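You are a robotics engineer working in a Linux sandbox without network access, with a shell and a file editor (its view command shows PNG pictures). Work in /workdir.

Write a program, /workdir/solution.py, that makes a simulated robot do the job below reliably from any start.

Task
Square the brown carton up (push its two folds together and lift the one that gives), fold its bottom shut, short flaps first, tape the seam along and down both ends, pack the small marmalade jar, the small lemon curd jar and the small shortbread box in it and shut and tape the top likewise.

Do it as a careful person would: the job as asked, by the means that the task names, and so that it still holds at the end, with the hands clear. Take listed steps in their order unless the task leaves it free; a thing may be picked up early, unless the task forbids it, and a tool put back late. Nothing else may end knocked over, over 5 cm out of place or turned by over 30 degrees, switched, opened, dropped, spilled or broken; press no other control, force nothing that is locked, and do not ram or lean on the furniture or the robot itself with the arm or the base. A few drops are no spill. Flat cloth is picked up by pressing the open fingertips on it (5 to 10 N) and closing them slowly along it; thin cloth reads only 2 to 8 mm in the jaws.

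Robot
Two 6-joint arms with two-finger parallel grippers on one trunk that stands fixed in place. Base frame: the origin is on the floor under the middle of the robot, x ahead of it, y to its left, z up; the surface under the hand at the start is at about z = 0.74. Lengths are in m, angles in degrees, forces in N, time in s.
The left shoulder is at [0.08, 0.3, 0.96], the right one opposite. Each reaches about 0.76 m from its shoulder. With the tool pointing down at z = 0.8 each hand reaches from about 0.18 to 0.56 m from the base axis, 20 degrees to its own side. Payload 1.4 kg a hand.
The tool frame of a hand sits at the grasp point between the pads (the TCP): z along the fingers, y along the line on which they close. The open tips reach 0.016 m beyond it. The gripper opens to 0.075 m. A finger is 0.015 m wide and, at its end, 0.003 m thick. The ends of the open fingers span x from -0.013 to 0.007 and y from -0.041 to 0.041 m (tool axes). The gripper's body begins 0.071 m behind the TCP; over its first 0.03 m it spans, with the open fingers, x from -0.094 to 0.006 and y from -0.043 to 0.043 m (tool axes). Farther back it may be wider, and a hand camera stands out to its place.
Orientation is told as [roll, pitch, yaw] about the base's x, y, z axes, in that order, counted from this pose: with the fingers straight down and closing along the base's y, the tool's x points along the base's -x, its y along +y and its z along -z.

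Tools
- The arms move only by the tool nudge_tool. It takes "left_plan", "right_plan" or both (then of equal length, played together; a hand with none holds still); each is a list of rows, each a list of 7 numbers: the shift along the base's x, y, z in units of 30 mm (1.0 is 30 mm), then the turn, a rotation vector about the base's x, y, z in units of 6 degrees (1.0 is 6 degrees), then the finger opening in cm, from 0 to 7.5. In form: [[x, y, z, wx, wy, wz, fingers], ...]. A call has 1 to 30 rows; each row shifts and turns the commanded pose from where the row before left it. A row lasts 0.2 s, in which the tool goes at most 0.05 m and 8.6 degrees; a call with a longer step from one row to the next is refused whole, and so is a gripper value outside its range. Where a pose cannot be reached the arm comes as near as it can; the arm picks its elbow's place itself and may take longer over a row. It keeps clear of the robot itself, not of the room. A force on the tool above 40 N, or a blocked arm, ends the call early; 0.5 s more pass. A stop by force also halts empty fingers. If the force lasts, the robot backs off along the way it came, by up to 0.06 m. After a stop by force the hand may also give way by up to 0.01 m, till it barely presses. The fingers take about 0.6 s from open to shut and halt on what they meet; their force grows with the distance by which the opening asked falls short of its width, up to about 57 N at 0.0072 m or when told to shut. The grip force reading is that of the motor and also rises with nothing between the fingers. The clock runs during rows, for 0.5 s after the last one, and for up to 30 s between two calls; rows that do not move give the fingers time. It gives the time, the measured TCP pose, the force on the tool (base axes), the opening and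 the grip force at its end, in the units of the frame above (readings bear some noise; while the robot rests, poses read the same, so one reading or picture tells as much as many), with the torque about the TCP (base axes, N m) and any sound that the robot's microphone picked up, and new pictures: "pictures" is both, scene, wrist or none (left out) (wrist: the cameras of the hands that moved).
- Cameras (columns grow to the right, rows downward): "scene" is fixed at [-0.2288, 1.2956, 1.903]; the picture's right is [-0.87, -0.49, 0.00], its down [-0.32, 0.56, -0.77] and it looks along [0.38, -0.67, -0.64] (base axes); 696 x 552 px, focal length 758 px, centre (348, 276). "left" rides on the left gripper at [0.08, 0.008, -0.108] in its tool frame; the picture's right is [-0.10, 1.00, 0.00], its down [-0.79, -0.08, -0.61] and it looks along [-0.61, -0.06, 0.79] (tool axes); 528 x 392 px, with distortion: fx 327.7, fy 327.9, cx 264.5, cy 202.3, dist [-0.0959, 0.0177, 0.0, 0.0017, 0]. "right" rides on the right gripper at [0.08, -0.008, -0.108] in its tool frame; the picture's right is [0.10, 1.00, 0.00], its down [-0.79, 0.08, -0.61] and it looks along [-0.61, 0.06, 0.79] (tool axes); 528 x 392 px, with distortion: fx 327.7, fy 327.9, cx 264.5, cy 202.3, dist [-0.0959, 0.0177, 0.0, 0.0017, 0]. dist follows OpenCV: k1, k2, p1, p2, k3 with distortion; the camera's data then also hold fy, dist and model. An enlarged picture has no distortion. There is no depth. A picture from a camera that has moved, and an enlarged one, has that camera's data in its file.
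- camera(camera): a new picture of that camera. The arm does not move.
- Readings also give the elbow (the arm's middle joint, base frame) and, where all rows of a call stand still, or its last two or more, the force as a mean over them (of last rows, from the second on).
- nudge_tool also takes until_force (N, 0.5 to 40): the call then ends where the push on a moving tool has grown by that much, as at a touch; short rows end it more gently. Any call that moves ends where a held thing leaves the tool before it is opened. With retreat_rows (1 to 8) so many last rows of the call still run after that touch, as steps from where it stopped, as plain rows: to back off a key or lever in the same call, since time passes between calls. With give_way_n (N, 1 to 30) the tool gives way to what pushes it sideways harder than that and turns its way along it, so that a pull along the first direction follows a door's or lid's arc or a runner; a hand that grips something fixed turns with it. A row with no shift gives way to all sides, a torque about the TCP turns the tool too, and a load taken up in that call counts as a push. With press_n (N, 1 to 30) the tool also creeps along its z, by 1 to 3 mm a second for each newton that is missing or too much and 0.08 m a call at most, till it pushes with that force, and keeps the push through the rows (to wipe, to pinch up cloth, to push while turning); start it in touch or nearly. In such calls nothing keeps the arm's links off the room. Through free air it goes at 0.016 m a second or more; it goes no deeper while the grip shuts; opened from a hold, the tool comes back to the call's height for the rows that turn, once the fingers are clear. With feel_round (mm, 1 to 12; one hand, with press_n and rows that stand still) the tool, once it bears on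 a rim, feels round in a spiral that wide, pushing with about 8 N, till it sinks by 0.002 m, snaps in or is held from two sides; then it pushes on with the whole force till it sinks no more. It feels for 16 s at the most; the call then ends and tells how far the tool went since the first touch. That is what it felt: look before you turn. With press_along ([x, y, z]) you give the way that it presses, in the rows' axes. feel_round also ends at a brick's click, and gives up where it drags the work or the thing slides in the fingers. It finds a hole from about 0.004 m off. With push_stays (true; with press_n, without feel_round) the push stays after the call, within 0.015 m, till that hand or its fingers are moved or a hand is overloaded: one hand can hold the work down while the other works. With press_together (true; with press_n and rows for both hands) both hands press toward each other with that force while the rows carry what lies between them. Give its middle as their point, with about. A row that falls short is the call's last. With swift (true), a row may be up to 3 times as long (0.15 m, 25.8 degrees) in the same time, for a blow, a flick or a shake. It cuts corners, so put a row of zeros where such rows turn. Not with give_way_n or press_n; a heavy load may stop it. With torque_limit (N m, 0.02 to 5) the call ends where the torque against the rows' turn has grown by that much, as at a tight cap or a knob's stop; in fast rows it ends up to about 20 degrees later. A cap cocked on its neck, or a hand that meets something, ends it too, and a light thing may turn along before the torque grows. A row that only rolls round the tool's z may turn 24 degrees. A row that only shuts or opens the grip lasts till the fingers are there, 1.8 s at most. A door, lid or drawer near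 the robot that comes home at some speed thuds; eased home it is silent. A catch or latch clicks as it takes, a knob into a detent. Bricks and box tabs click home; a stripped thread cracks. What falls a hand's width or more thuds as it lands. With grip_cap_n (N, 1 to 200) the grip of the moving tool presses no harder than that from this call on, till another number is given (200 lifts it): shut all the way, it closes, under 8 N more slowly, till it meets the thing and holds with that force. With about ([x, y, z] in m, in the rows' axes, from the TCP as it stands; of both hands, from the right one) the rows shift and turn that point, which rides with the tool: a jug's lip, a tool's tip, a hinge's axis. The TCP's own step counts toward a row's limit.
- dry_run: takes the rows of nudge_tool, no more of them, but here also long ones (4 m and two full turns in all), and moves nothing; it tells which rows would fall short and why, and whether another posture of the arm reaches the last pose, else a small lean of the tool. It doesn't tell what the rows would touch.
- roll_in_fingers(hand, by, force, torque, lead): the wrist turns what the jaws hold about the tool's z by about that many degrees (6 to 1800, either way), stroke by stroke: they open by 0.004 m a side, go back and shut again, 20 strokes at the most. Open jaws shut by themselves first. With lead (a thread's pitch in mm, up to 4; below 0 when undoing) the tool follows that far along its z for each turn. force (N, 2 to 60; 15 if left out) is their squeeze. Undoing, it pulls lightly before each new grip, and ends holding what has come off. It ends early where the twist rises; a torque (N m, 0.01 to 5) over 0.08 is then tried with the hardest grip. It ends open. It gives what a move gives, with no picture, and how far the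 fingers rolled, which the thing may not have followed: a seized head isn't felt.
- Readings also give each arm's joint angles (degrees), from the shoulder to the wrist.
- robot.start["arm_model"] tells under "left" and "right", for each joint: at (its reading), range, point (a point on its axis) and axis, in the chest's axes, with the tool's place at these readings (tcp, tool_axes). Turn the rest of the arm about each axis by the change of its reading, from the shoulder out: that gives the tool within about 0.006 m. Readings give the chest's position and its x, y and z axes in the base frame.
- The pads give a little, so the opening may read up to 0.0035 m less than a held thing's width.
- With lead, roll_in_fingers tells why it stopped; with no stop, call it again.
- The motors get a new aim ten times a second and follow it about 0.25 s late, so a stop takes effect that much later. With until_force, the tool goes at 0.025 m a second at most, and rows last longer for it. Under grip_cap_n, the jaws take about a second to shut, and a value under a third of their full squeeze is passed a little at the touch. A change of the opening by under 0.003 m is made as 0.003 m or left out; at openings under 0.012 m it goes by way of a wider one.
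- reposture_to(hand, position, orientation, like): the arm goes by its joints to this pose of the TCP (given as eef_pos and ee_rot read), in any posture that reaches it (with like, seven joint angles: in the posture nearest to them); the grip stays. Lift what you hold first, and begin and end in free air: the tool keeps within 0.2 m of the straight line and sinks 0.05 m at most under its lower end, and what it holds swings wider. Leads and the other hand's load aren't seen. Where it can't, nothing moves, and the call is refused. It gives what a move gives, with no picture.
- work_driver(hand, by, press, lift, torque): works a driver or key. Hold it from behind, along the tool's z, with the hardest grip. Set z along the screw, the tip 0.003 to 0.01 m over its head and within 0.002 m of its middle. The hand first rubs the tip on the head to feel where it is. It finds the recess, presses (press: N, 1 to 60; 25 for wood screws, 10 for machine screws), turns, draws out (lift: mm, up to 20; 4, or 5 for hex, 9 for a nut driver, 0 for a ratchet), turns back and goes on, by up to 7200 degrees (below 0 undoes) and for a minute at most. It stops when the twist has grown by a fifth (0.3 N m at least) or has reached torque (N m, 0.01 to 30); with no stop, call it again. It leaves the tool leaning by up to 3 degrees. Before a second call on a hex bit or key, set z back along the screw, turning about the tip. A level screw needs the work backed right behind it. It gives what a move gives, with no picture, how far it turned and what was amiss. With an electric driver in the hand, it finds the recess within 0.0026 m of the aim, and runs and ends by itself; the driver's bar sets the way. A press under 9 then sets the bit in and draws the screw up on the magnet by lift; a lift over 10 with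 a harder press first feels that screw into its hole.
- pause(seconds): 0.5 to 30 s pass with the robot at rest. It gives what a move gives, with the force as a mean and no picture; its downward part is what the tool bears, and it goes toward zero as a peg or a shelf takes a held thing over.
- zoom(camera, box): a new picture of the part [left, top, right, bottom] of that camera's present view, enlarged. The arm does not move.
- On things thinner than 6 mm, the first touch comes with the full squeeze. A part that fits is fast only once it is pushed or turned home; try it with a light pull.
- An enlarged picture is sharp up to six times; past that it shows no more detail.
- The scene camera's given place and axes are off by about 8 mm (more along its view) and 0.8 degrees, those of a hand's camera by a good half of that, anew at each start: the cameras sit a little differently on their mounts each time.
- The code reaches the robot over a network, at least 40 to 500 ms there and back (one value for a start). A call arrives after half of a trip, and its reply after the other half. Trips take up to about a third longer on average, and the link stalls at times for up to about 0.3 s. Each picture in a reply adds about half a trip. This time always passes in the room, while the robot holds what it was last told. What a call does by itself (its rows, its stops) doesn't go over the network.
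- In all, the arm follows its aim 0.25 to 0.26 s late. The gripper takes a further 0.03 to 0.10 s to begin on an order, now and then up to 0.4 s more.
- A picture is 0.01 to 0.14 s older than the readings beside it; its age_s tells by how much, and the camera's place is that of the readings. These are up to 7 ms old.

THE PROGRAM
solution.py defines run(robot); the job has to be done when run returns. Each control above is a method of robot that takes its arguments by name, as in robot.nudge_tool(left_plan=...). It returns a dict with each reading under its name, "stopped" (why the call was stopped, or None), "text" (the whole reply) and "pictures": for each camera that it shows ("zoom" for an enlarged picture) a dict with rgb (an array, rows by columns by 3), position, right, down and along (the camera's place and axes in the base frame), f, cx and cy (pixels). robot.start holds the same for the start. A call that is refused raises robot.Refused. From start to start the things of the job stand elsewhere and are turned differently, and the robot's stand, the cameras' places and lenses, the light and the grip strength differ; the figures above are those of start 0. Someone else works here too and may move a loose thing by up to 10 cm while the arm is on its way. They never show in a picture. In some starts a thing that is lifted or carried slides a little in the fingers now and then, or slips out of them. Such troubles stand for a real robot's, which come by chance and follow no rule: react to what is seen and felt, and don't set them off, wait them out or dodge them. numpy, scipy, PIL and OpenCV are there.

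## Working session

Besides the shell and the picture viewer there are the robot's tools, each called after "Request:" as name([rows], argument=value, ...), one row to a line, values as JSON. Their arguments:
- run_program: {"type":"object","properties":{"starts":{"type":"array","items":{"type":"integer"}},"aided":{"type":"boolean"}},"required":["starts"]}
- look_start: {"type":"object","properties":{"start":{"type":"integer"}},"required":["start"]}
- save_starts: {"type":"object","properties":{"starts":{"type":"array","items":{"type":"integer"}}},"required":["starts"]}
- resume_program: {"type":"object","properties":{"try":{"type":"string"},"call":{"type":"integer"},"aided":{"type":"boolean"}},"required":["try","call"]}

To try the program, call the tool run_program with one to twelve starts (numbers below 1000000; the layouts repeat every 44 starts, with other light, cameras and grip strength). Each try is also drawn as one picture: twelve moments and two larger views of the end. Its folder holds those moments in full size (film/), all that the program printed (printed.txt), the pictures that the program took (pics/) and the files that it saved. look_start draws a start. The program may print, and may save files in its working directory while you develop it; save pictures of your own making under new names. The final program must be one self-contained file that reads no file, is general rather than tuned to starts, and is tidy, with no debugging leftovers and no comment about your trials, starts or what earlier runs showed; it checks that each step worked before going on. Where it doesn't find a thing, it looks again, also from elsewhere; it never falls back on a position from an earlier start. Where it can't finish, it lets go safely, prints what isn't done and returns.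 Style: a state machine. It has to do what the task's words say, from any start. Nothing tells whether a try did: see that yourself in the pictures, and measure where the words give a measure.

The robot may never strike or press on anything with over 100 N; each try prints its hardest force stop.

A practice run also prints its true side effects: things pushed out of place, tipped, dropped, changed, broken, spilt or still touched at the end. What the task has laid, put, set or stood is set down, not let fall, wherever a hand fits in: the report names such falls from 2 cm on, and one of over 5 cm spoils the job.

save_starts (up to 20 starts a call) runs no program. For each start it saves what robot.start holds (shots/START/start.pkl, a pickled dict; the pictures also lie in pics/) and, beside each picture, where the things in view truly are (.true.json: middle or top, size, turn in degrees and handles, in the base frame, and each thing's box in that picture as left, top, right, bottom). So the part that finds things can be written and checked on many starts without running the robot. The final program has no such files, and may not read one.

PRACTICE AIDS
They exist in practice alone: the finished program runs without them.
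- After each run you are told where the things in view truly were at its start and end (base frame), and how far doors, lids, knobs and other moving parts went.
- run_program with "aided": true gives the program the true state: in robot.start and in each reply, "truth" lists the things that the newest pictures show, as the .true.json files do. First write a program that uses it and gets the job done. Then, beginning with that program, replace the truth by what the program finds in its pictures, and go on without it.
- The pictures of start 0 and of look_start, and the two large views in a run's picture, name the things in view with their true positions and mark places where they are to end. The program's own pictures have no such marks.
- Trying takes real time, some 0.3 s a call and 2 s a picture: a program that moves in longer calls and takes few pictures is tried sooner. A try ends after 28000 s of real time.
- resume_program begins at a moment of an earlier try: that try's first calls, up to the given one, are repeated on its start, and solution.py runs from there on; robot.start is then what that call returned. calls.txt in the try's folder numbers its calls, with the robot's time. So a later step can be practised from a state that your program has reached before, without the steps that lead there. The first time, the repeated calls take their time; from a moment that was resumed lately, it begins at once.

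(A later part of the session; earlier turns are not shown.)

View /workdir/view/m.png

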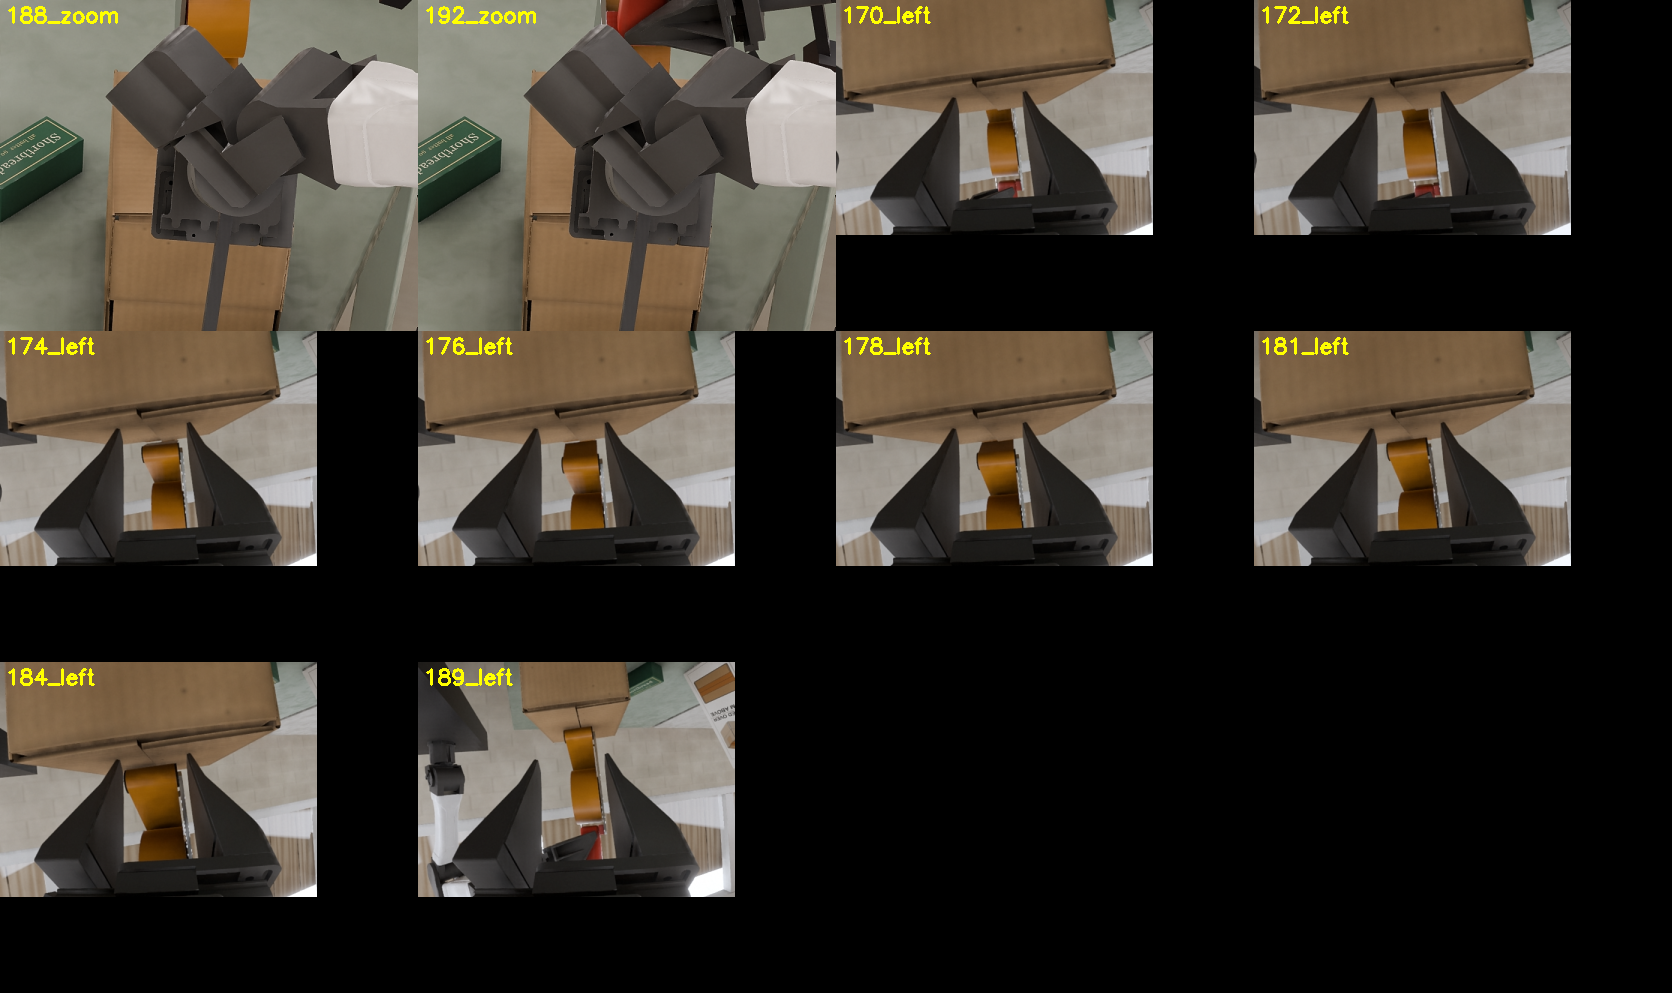

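```bash
cd /workdir && cat exp/t2.py && cat src/gun.py && cat src/dev.py && cat mk.sh
```

```text
def run(robot):
    d=Dev(robot,('049','near')); l=['left']; r=['right']; M,u,w=frame(d); V=d.k['V']; t=-u; B=np.c_[t,w,EZ]
    def look(tag,cam='left'):
        d.show(tag,r); G=d.at('right')@inv(V); d.pic(cam); g=d.truth['red tape gun']
        log('   roller',mm((apply(G,ROLLER)-M)@B),'centre true-read',mm((vec(*g['centre'])-G[:3,3])@B),'foot',round(g['foot_top_z'][0]-.74,3) if 'foot_top_z' in g else ''); d.angles()
    P=lambda s,z,p,f=0*EZ: (gun_pose(M+t*s+EZ*z,t,p)@V,f)
    d.pic('scene'); look('near')
    d.mv(right=[P(-.116,.115,5),P(-.112,.115,5,t*4)],step=.006,rest=1); look('touch')
    d.mv(right=[P(-.112,.165,5,t*4+EZ*1)],step=.006); look('up')
    d.mv(right=[P(-.11,.182,8,t*3+EZ*1)],step=.006); look('edge')
    d.mv(right=[P(-.09,.182,12,t*2)],step=.006); look('over')
    d.mv(right=[P(-.075,.176,15,t*2-EZ*4)],step=.006); look('top'); d.mark('top')
    d.mv(right=[P(-.02,.176,15,t*2-EZ*5)],step=.008); look('mid'); d.mark('mid')
    G=d.goal('left'); d.mv(left=[G,shifted(G,EZ*.03+t*.03),shifted(G,EZ*.08+t*.16)],step=.02); look('free','scene'); d.zoom_at(M+EZ*.16,.35); d.pic('left')
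    d.mv(right=[P(.05,.176,25,t*2-EZ*5)],step=.008); look('on','scene'); d.zoom_at(M+EZ*.16,.35)
    for x in d.seen:
        if 'tape' in x['name']: log(x)
    d.mark('on')

ROLLER = vec(0.1415, -0.0505, 0.0)
def gun_pose(c, t, p):
    x = lean(-t, p); z = np.cross(EZ, t)
    R = np.column_stack([x, np.cross(z, x), z]); return pose(c - R @ ROLLER, R)
def grasp(sig, rev, gx):
    return pose(vec(gx, -.016, 0), aim(lean(EX, sig), EX if rev else -EX))
inv = np.linalg.inv

# ---- dev only
import json, pickle, faulthandler, time
faulthandler.dump_traceback_later(1500, exit=True)
np.set_printoptions(precision=4, suppress=True, linewidth=200)
_t0 = time.time()
_log = open("log.txt", "w")
def log(*a):
    _log.write(" ".join(str(x) for x in a) + "\n"); _log.flush()
def save(name, obj):
    pickle.dump(obj, open(name + ".pkl", "wb"))
def mm(v): return np.round(np.asarray(v) * 1000).astype(int)

class DevMixin:
    truth = None
    def take(self, r):
        if self.truth is None: self.truth = {}
        if "left_eef_pos" in r: self.last = r
        if "truth" in r:
            self.seen = r["truth"] or []
            for t in self.seen:
                self.truth[t["name"].replace("brown ", "").replace("small ", "")] = t
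        if "left_eef_pos" in r:
            extra = [l for l in r["text"].split("\n") if not l.startswith(("left_", "right_", "clock", "chest", "left joints", "right joints", "stops so far"))]
            if extra or r["stopped"]: log("   >>", r["clock"], r["stopped"], extra)
        return r

    def show(self, tag, hands=HANDS):
        r = self.last
        for h in hands:
            T = self.at(h)
            log(f"{tag} {r['clock']}/{time.time()-_t0:.0f} {h[0]} tip={mm(tip_of(T))} e={mm(self.miss(h))} de={np.round(rotvec(T[:3,:3]@self.goal(h)[:3,:3].T)).astype(int)} F={np.round(r[h+'_ft_force']).astype(int)} w={r[h+'_gripper_width']*1000:.1f}")

    def angles(self, gun=False):
        ab = lambda n: "".join(x[0] for x in n.split()[2:])
        T = sorted(getattr(self, "seen", []), key=lambda t: t["name"])
        log("   truth:", " ".join(f"{ab(t['name'])[:2]}={t['now']:.0f}" for t in T if "now" in t),
              " ".join(f"| {t['name'][-6:]} {mm(t.get('centre', t.get('top')))} y{t.get('yaw')} t{t.get('tilt')}" for t in T
                       if t["name"] == "brown carton" or gun and "gun" in t["name"] or "tape" in t["name"] and "gun" not in t["name"]))

    def pic(self, cam, box=None):
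        r = self.robot.zoom(camera=cam, box=[int(b) for b in box]) if box is not None else self.robot.camera(camera=cam)
        self.take(r)
        c = next(iter(r["pictures"].values()))
        if cam == "scene" and box is None: self.scene_cam = c
        return c

    def zoom_at(self, p, size):
        c = getattr(self, "scene_cam", None) or self.robot.start["pictures"].get("scene") or self.pic("scene")
        d = np.asarray(p) - c["position"]
        z = d @ c["along"]
        u, v = c["cx"] + c["f"] * (d @ c["right"]) / z, c["cy"] + c["f"] * (d @ c["down"]) / z
        w = min(c["f"] * size / z / 2, 347)
        u = min(max(u, w), 696 - w); hh = w * 552 / 696; v = min(max(v, hh), 552 - hh)
        return self.pic("scene", [u - w, v - hh, u + w, v + hh])

class Counted:
    def __init__(self, robot):
        self._r, self.calls, self.start, self.Refused = robot, 0, robot.start, robot.Refused
    def __getattr__(self, name):
        f = getattr(self._r, name)
        def g(**kw):
            self.calls += 1
            return f(**kw)
        return g

class Dev(DevMixin, Mover):
    def __init__(self, robot, resume=None):
        Mover.__init__(self, Counted(robot)); self.k = {}
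        if resume:
            import glob
            s = pickle.load(open(sorted(glob.glob(f"/workdir/runs/{resume[0]}*/mark_{resume[1]}.pkl"))[-1], "rb"))
            for h in HANDS: self.arms[h].__dict__.update(s["arms"][h]); self.arms[h].push = np.r_[self.arms[h].push, 0, 0, 0][:6]
            self.robot.calls, self.truth, self.k, self.scene_cam = s["calls"], s["truth"], s["k"], s["scene"]
        self.take(robot.start)
    def mark(self, name):
        self.take(self.robot.pause(seconds=0.5))
        c = getattr(self, "scene_cam", None) or self.robot.start["pictures"].get("scene")
        save("mark_" + name, dict(arms={h: dict(a.__dict__) for h, a in self.arms.items()}, calls=self.robot.calls, truth=self.truth, k=self.k,
                                  scene={k: v for k, v in c.items() if k != "rgb"}))
        log("MARK", name, "call", self.robot.calls)
    def mv(self, left=None, right=None, must=True, **kw):
        ok = self.go({h: p for h, p in (("left", left), ("right", right)) if p is not None}, **kw)
        if must and not ok:
            self.show("CUT"); self.pic("scene"); self.angles(); raise Trouble("cut")
        return ok
#!/bin/bash
cat src/kin.py src/motion.py src/dev.py src/gun.py src/box.py "$@" > solution.py; python3 -m py_compile solution.py; grep -n "while " solution.py; date
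```

```bash
cd /workdir && cat src/motion.py && cat src/box.py
```

```text
# ---------------------------------------------------------------- moving the arms

class Trouble(Exception):
    """A step cannot go on as planned."""


TIP = 0.016
JOINT_LAG = vec(0.4, 1.1, 1.0, 1.2, 1.4, 1.0)
JOINT_STIFFNESS = vec(80, 80, 80, 10, 10, 10)


def lean(toward, deg):
    return -EZ * math.cos(math.radians(deg)) + toward * math.sin(math.radians(deg))


def tip(p, R):
    """The tool pose that puts the fingertips at p."""
    return pose(p - R[:, 2] * TIP, R)


def tip_of(T):
    return T[:3, 3] + T[:3, 2] * TIP


class Arm:
    """One arm: where it is wanted, what it was told, and how far each joint must be led against its friction."""

    def __init__(self, hand, reply):
        self.hand = hand
        self.grip = min(7.5, round(reply[hand + "_gripper_width"] * 100, 1))
        self.bias = np.zeros(6)
        self.lag = JOINT_LAG.copy()
        self.push_point = vec(0, 0, TIP)
        self.load, self.load_point = 0.0, np.zeros(3)
        self.offset = np.zeros(6)
        self.forget(reply)

    def place(self, reply):
        """Where the tool truly is at these readings."""
        return arm_frames(self.hand, self.joints(read_pose(reply, self.hand)) + self.offset)[0]

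    def forget(self, reply):
        self.goal, self.told = self.place(reply), read_pose(reply, self.hand)
        self.q = self.joints(self.goal)
        self.way = np.zeros(6)
        self.trim = np.zeros(6)
        self.run = np.zeros(6)
        self.push = np.zeros(6)

    def joints(self, T):
        found = solve_arm(self.hand, T)
        if found is None:
            raise Trouble(f"the {self.hand} hand cannot reach {np.round(T[:3, 3], 3)}")
        return found[0]

    def order(self):
        R, weight = self.goal[:3, :3], self.load * EZ
        wrench = self.push + np.r_[weight, np.cross(R @ self.push_point, self.push[:3]) + np.cross(R @ self.load_point, weight)]
        give = np.degrees(jacobian(self.hand, self.q).T @ wrench / JOINT_STIFFNESS)
        q = self.q - self.offset + self.bias + self.way * self.lag + self.trim + give
        return arm_frames(self.hand, np.clip(q, JOINT_RANGE[:, 0] + 0.5, JOINT_RANGE[:, 1] - 0.5))[0]

    def head_for(self, T, push):
        """The order that brings the arm one step on, to T, pushing there with the given force."""
        q = self.joints(T)
        dq = q - self.q
        self.run = np.where(self.run * dq >= 0, self.run + dq, dq)
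        flips = (np.abs(self.run) > 0.15) & (np.sign(self.run) != self.way)
        self.way = np.where(flips, np.sign(self.run), self.way)
        self.trim[flips] = 0
        self.q, self.goal, self.push = q, T, push
        return self.order()

    def learn(self, T):
        """Take in how a move through free air ended."""
        short = np.clip(self.q - self.joints(T), -2, 2)
        went = np.abs(self.run) > 2.0
        self.bias += np.where(went, 0.35 * short, 0)
        self.lag = np.clip(self.lag + np.where(went, 0.25 * short * self.way, 0), 0.5 * JOINT_LAG, 1.8 * JOINT_LAG)

    def correct(self, T):
        """The order that takes up what is left between T and the goal."""
        short = self.q - self.joints(T)
        off = np.abs(short) > 0.12
        back = off & (np.sign(short) != self.way)
        self.trim = np.where(back, 0, self.trim + np.where(off, short, 0))
        self.way = np.where(back, np.sign(short), self.way)
        self.run = np.where(back, 0, self.run)
        return self.order()


class Mover:
    """Both arms, moved along paths of tool poses in the base frame."""

    def __init__(self, robot):
        self.robot = robot
        self.last = robot.start
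        self.arms = {h: Arm(h, robot.start) for h in HANDS}

    def take(self, reply):
        self.last = reply
        return reply

    def at(self, hand):
        return self.arms[hand].place(self.last)

    def goal(self, hand):
        return self.arms[hand].goal

    def width(self, hand):
        return self.last[hand + "_gripper_width"]

    def miss(self, hand):
        """How far the fingertips are from where they were sent."""
        return tip_of(self.at(hand)) - tip_of(self.goal(hand))

    def send(self, orders, **options):
        """Play lists of orders (a pose and an opening each), one list for each hand; False if a call was cut short."""
        hands = list(orders)
        rows, told = {h: [] for h in hands}, {h: [self.arms[h].told] for h in hands}
        for ends in zip(*orders.values()):
            starts = [told[h][-1] for h in hands]
            gaps = np.array([apart(A, B) for A, (B, _) in zip(starts, ends)])
            n = max(1, math.ceil((gaps / (0.048, 8.3)).max()))
            for h, A, (B, grip) in zip(hands, starts, ends):
                step = [*((B[:3, 3] - A[:3, 3]) / 0.03 / n), *(rotvec(B[:3, :3] @ A[:3, :3].T) / 6 / n), grip]
                rows[h] += [[float(x) for x in step]] * n
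                told[h] += [blend(A, B, (i + 1) / n) for i in range(n)]
        total = len(rows[hands[0]])
        size = math.ceil(total / math.ceil(total / 30))
        for a in range(0, total, size):
            reply = self.take(self.robot.nudge_tool(**{h + "_plan": rows[h][a:a + size] for h in hands}, **options))
            if reply["stopped"] or "out of reach" in reply["text"]:
                for h in hands:
                    self.arms[h].forget(reply)
                return False
            for h in hands:
                self.arms[h].told = told[h][min(total, a + size)]
        return True

    def go(self, paths, step=0.03, deg=5.5, grip=None, rest=0, free=False, **options):
        """Move hands in step through their lists of stations: a pose, or a pose with a force to push with and an opening."""
        paths = {h: p if isinstance(p, list) else [p] for h, p in paths.items()}
        steps = {h: [(self.goal(h), self.arms[h].push, self.arms[h].grip if grip is None else grip)] for h in paths}
        for i in range(max(map(len, paths.values()))):
            legs = {}
            for h, p in paths.items():
                end = p[min(i, len(p) - 1)]
                end = end if isinstance(end, tuple) else (end,)
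                T, push, opening = *end, *(None, np.zeros(3), steps[h][-1][2])[len(end):]
                legs[h] = (*steps[h][-1], T, np.r_[push, 0, 0, 0][:6], opening)
            sizes = np.array([(*apart(A, B), np.linalg.norm(g - f)) for A, f, _, B, g, _ in legs.values()])
            n = max(1, math.ceil((sizes / (step, deg, 3.0)).max() - 1e-6))
            for h, (A, f, a, B, g, b) in legs.items():
                steps[h] += [(blend(A, B, t), f + t * (g - f), round(a + t * (b - a), 2)) for t in np.arange(1, n + 1) / n]
        for h in paths:
            for T, _, _ in steps[h]:
                self.arms[h].joints(T)
            self.arms[h].grip = steps[h][-1][2]
        orders = {h: [(self.arms[h].head_for(T, f), g) for T, f, g in p[1:] + p[-1:] * rest] for h, p in steps.items()}
        done = self.send(orders, **options)
        if done and free:
            for h in paths:
                self.arms[h].learn(self.at(h))
        return done

    def settle(self, hands, within=0.002, tries=3):
        """Take up the last millimetres of a move in free air."""
        for _ in range(tries):
            off = [h for h in hands if np.linalg.norm(self.miss(h)) > within or apart(self.at(h), self.goal(h))[1] > 1.2]
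            if not off:
                return
            self.send({h: [(self.arms[h].correct(self.at(h)), self.arms[h].grip)] for h in off})

    def fingers(self, hand, opening, **options):
        self.arms[hand].grip = opening
        self.send({hand: [(self.arms[hand].told, opening)] * 3}, **options)
        return self.width(hand)

AWAY=pose(vec(.12,.58,.96),downward(75))
def swing(H,n,r,phi,off):
    a=math.radians(phi); return H+r*(math.sin(a)*n+math.cos(a)*EZ)+off*(math.sin(a)*EZ-math.cos(a)*n)
def pinch_R(w,psi,lam=40):
    u=np.cross(w,EZ); return rot(u,psi)@aim(lean(-u,lam),u)
def stand_at(X,w,a,dz,psi,du=0.03):
    u=np.cross(w,EZ); a=math.radians(a)
    H=X+u*du-w*.072+w*(.144*math.cos(a)-.162*math.sin(a))+EZ*(.144*math.sin(a)+.162*math.cos(a)+dz)
    return pose(H-lean(w,psi)*.045,pinch_R(w,psi))
def cal17(d,hands=('left',)):
    for h,o in (('left',vec(0,.15,1.3,.05,.7,-1.9)),('right',vec(-.3,.7,.3,-.65,-1.8,0))):
        if h in hands:
            a=d.arms[h]; a.offset=o; a.q=a.q+o; a.goal=arm_frames(h,a.q)[0]
def frame(d):
    T=d.truth; u=rot(EZ,T['carton']['yaw'])@EX; w=np.cross(EZ,u); M=(vec(*T['carton back wall']['centre'])+vec(*T['carton']['centre']))/2; M[2]=.74
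    return M,u,w
def short_pose(h,M,u,phi,out=0,dd=.02,r=.058,zh=.158,end=.03):
    s=SIDE[h]; w=np.cross(EZ,u); k=np.interp(phi,(55,105),(1,0)); t=rot(EZ,s*(12+8*k))@(s*u)
    p=swing(M-s*u*.102+w*((.07-dd-end)*k+end)+EZ*zh,s*u,r,phi,.006+out)
    return tip(p,rot(u,5+5*k)@aim(lean(t,np.interp(phi,(0,90,138),(52,46,31))),-t))
def straddle(M,u,depth,g,gap=.006,zh=.158,dw=-.022,mu=10):
    w=np.cross(EZ,u); return tip(M-u*(.104+gap-g/2)+w*dw+EZ*(zh-depth),aim(lean(w,mu),-w))
def back_pose(M,u,phi,rho,g,r=.04,ins=.052,lam=45,zh=.162):
    w=np.cross(EZ,u); o=swing(M-u*(.102-ins)+w*.072+EZ*zh,-w,r,phi,.0035)
    R=rot(u,rho)@aim(lean(u,lam),-u); return finger(o,R,np.sign(R[:,1]@w),g)
def normal(n,phi): return n*math.cos(math.radians(phi))-EZ*math.sin(math.radians(phi))
def hold_pose(h,M,u,phi=0,r=.048,du=.03,zh=.162,lam=42):
    s=SIDE[h]; w=np.cross(EZ,u); H=M-s*u*du+w*.072+EZ*zh
    return turned(pose(H+EZ*r,aim(lean(s*u,lam),-s*u)),H,u,phi)
def front_pose(M,u,phi,out=0,du=.05,r=.055,zh=.162,beta=40):
    w=np.cross(EZ,u); t=rot(EZ,-beta)@-u
    return tip(swing(M+u*du-w*.072+EZ*zh,w,r,phi,.006+out),aim(lean(t,50),-t))
def deep_pose(M,u,up=0,ins=.04,lam=60,zh=.162,deep=.007):
    w=np.cross(EZ,u); return tip(M-u*(.102-ins)-w*.072+EZ*(zh-deep+up),aim(lean(u,lam),-u))
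def finger(p,R,side,g):
    """tool pose with one fingertip (side=+1: the +y one) at p"""
    return tip(p-R[:,1]*side*(g/2+.0015),R)
def y_pose(M,u,phi,r,rho,out=0,g=.042,ins=.042,lam=42,zh=.162):
    w=np.cross(EZ,u); o=swing(M+u*(.102-ins)+w*.072+EZ*zh,-w,r,phi,.0035+out)
    R=rot(u,rho)@aim(lean(-u,lam),u); return finger(o,R,np.sign(R[:,1]@w),g)
YS=((15,.012,15),(28,.012,28),(36,.03,24),(48,.04,14),(68,.042,2),(90,.042,0))
def arc_pose(M,u,phi,out=0,ins=.05,lam=45,r=.048,zh=.162,g=.055,rho=0):
    w=np.cross(EZ,u); o=swing(M-u*(.102-ins)-w*.072+EZ*zh,w,r,phi,.0035+out)
    R=rot(u,rho)@aim(lean(u,lam),-u); return finger(o,R,-np.sign(R[:,1]@w),g)
def span_pose(M,u,phi,rho,r,out=0,lam=35,dw=-.012,zh=.158,yaw=15):
    w=np.cross(EZ,u); o=swing(M+u*.102+w*dw+EZ*zh,-u,r,phi,.004+out); t=rot(EZ,yaw)@w
    R=rot(w,rho)@aim(lean(t,lam),-t); return finger(o,R,np.sign(R[:,1]@u),.075)
def stay_pose(h,M,u,phi,out=0,dd=.022,r=.048,zh=.158,lam=55):
    s=SIDE[h]; w=np.cross(EZ,u); t=rot(EZ,s*18)@(s*u)
    return tip(swing(M-s*u*.102+w*(.07-dd)+EZ*zh,s*u,r,phi,.006+out),rot(u,10)@aim(lean(t,lam),-t))
def seam_pose(M,u,z,du=-.03,lam=40,zh=.164):
    return tip(M+u*du+EZ*(zh+z),aim(lean(u,lam),-u))
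def long_pose(h,M,u,side,phi,out=0,du=.04,r=.055,zh=.162,beta=30,lam=45):
    """closed tips on the long flap at side (+1 back, -1 front)"""
    s=SIDE[h]; w=np.cross(EZ,u); t=unit(s*u*math.cos(math.radians(beta))-side*w*math.sin(math.radians(beta)))
    return tip(swing(M-s*u*du+side*w*.072+EZ*zh,-side*w,r,phi,.006+out),aim(lean(t,lam),-t))
def over_pose(h,M,u,phi,out=0,dd=.02,zh=.158,end=-.005):
    s=SIDE[h]; w=np.cross(EZ,u); k=np.interp(phi,(55,115),(1,0)); t=rot(EZ,s*20*k)@(s*u)
    r=np.interp(phi,(110,160),(.058,.048))
    p=swing(M-s*u*.102+w*((.07-dd-end)*k+end)+EZ*zh,s*u,r,phi,.006+out)
    return tip(p,rot(u,10*k)@aim(lean(t,np.interp(phi,(0,90,130,175),(52,46,33,0))),-t))
def squeeze_pose(M,u,phi,out=0,zh=.158,dw=-.04,mu=3):
    """inner fingertip on the left flap, outer one outside the left wall"""
    w=np.cross(EZ,u); r=np.interp(phi,(110,150),(.048,.044)); p=swing(M-u*.102+w*dw+EZ*zh,u,r,phi,.003+out)
    g=(p-M)@u+.104+np.interp(phi,(100,135,165),(.012,.006,0)); R=aim(lean(w,mu),-w)
    return tip(p-u*g/2,R),np.zeros(3),round(g*100,2)
def end_pose(h,M,u,side,phi=0,r=.05,du=.088,zh=.162,lam=78):
    """pinch on the end of the long flap at side (+1 back, -1 front)"""
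    s=SIDE[h]; w=np.cross(EZ,u); H=M-s*u*du+side*w*.072+EZ*zh
    return turned(pose(H+EZ*r,aim(lean(s*u,lam),-s*u)),H,u,side*phi)
def both_pose(M,u,side,phi,out=0,ins=.05,lam=45,r=.048,zh=.162,g=.055,rho=0):
    w=np.cross(EZ,u); o=swing(M-u*(.102-ins)+side*w*.072+EZ*zh,-side*w,r,phi,.0035+out)
    R=rot(u,rho*side)@aim(lean(u,lam),-u); return finger(o,R,side*np.sign(R[:,1]@w),g)
```

```bash
cd /workdir && cat src/kin.py && cat runs/050_start17/log.txt 2>/dev/null || ls runs/050*
```

```text
import math

import cv2
import numpy as np
from scipy.optimize import least_squares
from scipy.spatial.transform import Rotation

# ---------------------------------------------------------------- geometry

EX, EY, EZ = np.eye(3)
DOWN = np.diag([-1.0, 1.0, -1.0])
HANDS = ("left", "right")


def vec(*a):
    return np.array(a, float)


def unit(v):
    return v / np.linalg.norm(v)


def rot(axis, deg):
    return Rotation.from_rotvec(unit(np.asarray(axis, float)) * math.radians(deg)).as_matrix()


def rotvec(R):
    return Rotation.from_matrix(R).as_rotvec(degrees=True)


def from_rotvec(w):
    return Rotation.from_rotvec(w, degrees=True).as_matrix()


def wrap(a, period=360.0):
    return (a + period / 2) % period - period / 2


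def pose(p, R=None):
    T = np.eye(4)
    T[:3, 3] = p
    if R is not None:
        T[:3, :3] = R
    return T


def shifted(T, d):
    return pose(T[:3, 3] + d, T[:3, :3])


def turned(T, point, axis, deg):
    R = rot(axis, deg)
    return pose(point + R @ (T[:3, 3] - point), R @ T[:3, :3])


def apply(T, pts):
    return np.asarray(pts, float) @ T[:3, :3].T + T[:3, 3]


def blend(A, B, t):
    w = rotvec(B[:3, :3] @ A[:3, :3].T)
    return pose(A[:3, 3] + t * (B[:3, 3] - A[:3, 3]), from_rotvec(t * w) @ A[:3, :3])


def apart(A, B):
    """Distance and angle between two poses."""
    return (np.linalg.norm(A[:3, 3] - B[:3, 3]), np.linalg.norm(rotvec(A[:3, :3] @ B[:3, :3].T)))


def aim(fingers, camera_side):
    """Tool axes with z along `fingers` and x as near as can be to `camera_side`."""
    z = unit(np.asarray(fingers, float))
    x = unit(camera_side - z * (z @ camera_side))
    return np.column_stack([x, np.cross(z, x), z])


def downward(yaw=0.0):
    return rot(EZ, yaw) @ DOWN


# ---------------------------------------------------------------- arm kinematics

SIDE = {"left": 1.0, "right": -1.0}
JOINT_RANGE = np.array([[-148, 173], [-88, 118], [2, 175], [-88, 88], [2, 178], [-118, 118]], float)
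UPPER_ARM, FOREARM, WRIST_DROP = 0.264, math.hypot(0.245, 0.06), 0.074
FOREARM_BEND = math.atan2(0.06, 0.245)
WRIST_IN_TOOL = vec(-0.044, 0.0, -0.1664)


def solve_arm(hand, T):
    """Joint angles for a tool pose, with the places of shoulder, elbow and wrist; None if out of reach."""
    R = T[:3, :3]
    wrist = T[:3, 3] + R @ WRIST_IN_TOOL
    foot = vec(0.06, 0.3 * SIDE[hand], 0.96)
    d = wrist - foot
    q1 = math.atan2(d[1], d[0])
    out, across = vec(math.cos(q1), math.sin(q1), 0), vec(-math.sin(q1), math.cos(q1), 0)
    z = R[:, 2]
    sideways = math.asin(max(-1.0, min(1.0, z @ across)))
    pitch = math.atan2(-(z @ out), -z[2])
    r = d @ out - 0.02 + WRIST_DROP * math.sin(pitch)
    h = d[2] + WRIST_DROP * math.cos(pitch)
    c = (r * r + h * h - UPPER_ARM ** 2 - FOREARM ** 2) / (2 * UPPER_ARM * FOREARM)
    if abs(c) > 1:
        return None
    bend = math.acos(c)
    q2 = math.atan2(r, h) - math.atan2(FOREARM * math.sin(bend), UPPER_ARM + FOREARM * math.cos(bend))
    q3 = bend + FOREARM_BEND
    q4 = math.pi + pitch - q2 - q3
    x0 = -out * math.cos(pitch) + EZ * math.sin(pitch)
    roll = math.atan2(np.cross(x0, R[:, 0]) @ z, x0 @ R[:, 0])
    s = SIDE[hand]
    q = np.degrees([-s * q1, q2, q3, q4, math.pi / 2 + s * sideways, -s * roll])
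    shoulder = foot + 0.02 * out
    elbow = shoulder + UPPER_ARM * (out * math.sin(q2) + EZ * math.cos(q2))
    return q, np.array([shoulder, elbow, shoulder + r * out + h * EZ, wrist])


def joint_margin(hand, T):
    """Degrees left to the nearest joint stop in this pose; negative where it cannot be reached."""
    found = solve_arm(hand, T)
    if found is None:
        return -90.0
    q = found[0]
    return float(min((q - JOINT_RANGE[:, 0]).min(), (JOINT_RANGE[:, 1] - q).min(), q[2] - 25))


def read_pose(reply, hand):
    R = Rotation.from_euler("xyz", reply[hand + "_ee_rot"], degrees=True).as_matrix() @ DOWN
    return pose(reply[hand + "_eef_pos"], R)


def arm_frames(hand, q):
    """Tool pose for joint angles, with a point on each joint's axis and that axis."""
    s = SIDE[hand]
    R = rot(EZ, -s * q[0])
    p = vec(0.06, 0.3 * s, 0.96)
    points, axes = [p], [-s * EZ]
    links = ((vec(0.02, 0, 0), EY, q[1]), (vec(0, 0, UPPER_ARM), EY, q[2] - 90), (vec(0.245, 0, 0.06), EY, q[3] - 90),
             (vec(0, 0, -WRIST_DROP), s * EX, q[4] - 90), (np.zeros(3), s * EZ, q[5]))
    for offset, axis, angle in links:
        p = p + R @ offset
        points.append(p)
        axes.append(R @ axis)
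        R = R @ rot(axis, angle)
    R = R @ DOWN
    return pose(p - R @ WRIST_IN_TOOL, R), np.array(points), np.array(axes)


def jacobian(hand, q):
    T, points, axes = arm_frames(hand, q)
    return np.vstack([np.cross(axes, T[:3, 3] - points).T, axes.T])

near 205.4/170 r tip=[ 451 -196 1044] e=[1 2 4] de=[ 0 -1  0] F=[ 2  3 -7] w=21.8
   roller [-139    3  119] centre true-read [-1 -2  7] foot 0.113
   truth: bb=88 bt=-0 bw=92 fb=90 ft=3 lb=90 lt=0 lw=88 rb=90 | carton [314 -76 856] y-70.0 t90
touch 208.2/176 r tip=[ 441 -169 1044] e=[0 1 4] de=[1 0 0] F=[10 -3 -1] w=21.8
   roller [-108    1  119] centre true-read [-7 -1  7] foot 0.113
   truth: bb=88 bt=-0 bw=92 fb=90 ft=3 lb=90 lt=0 lw=88 rb=90 | carton [314 -76 856] y-70.0 t90
   >> 211.0 None ['heard: rip']
up 211.0/183 r tip=[ 435 -150 1100] e=[-7 21 10] de=[6 0 2] F=[  0   0 -11] w=21.8
   roller [-72   6 178] centre true-read [-4 -3  5] foot 0.168
   truth: bb=88 bt=0 bw=92 fb=90 ft=2 lb=90 lt=0 lw=88 rb=90 | carton [314 -76 856] y-70.0 t90
edge 212.8/189 r tip=[ 431 -140 1116] e=[-6 19  9] de=[5 0 3] F=[ -5  -4 -11] w=21.8
   roller [-74   6 192] centre true-read [-3 -2  7] foot 0.185
   truth: bb=88 bt=0 bw=92 fb=90 ft=2 lb=90 lt=0 lw=88 rb=90 | carton [314 -76 856] y-70.0 t90
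over 214.9/196 r tip=[ 421 -114 1111] e=[-5 14  3] de=[4 0 2] F=[ -5  -7 -10] w=21.8
   roller [-63   4 185] centre true-read [-4 -2  9] foot 0.179
   truth: bb=88 bt=0 bw=92 fb=90 ft=2 lb=90 lt=0 lw=88 rb=90 | carton [314 -76 856] y-70.0 t90
top 217.0/203 r tip=[ 410  -91 1095] e=[-7 14 -6] de=[3 2 2] F=[ 1 -1  4] w=21.8
   roller [-49  -4 170] centre true-read [-3 -1  7] foot 0.163
   truth: bb=89 bt=0 bw=92 fb=90 ft=2 lb=90 lt=0 lw=88 rb=90 | carton [314 -76 856] y-70.0 t90
MARK top call 145
   >> 220.5 None ['heard: snap']
mid 220.5/213 r tip=[ 393  -39 1095] e=[-6 14 -6] de=[4 2 2] F=[-2 -7 -7] w=21.8
   roller [  8  -2 170] centre true-read [-4  0  8] foot 0.163
   truth: bb=89 bt=0 bw=92 fb=90 ft=2 lb=90 lt=0 lw=88 rb=90 | carton [314 -76 856] y-70.0 t90
MARK mid call 148
free 225.8/228 r tip=[ 393  -40 1096] e=[-6 14 -5] de=[4 2 1] F=[-2 -6 -7] w=21.8
   roller [  8  -3 170] centre true-read [-4  0  7] foot 0.163
   truth: bb=88 bt=0 bw=92 fb=88 ft=2 lb=90 lt=0 lw=88 rb=90 | carton [315 -76 856] y-70.0 t90
on 230.0/240 r tip=[ 357   57 1094] e=[-7 15 -2] de=[5 2 2] F=[-2 -9 -7] w=21.8
   roller [ 81   0 171] centre true-read [-3  1  7] foot 0.163
   truth: bb=88 bt=0 bw=92 fb=88 ft=2 lb=90 lt=0 lw=88 rb=90 | carton [315 -76 856] y-70.0 t90
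{'name': 'red tape gun', 'centre': [0.356, 0.022, 1.068], 'size': [0.307, 0.125, 0.058], 'yaw': -68.0, 'tilt': 90, 'foot_top_z': [0.903, 1.234], 'handles': [[0.338, 0.067, 1.15]]}
MARK on call 156
```

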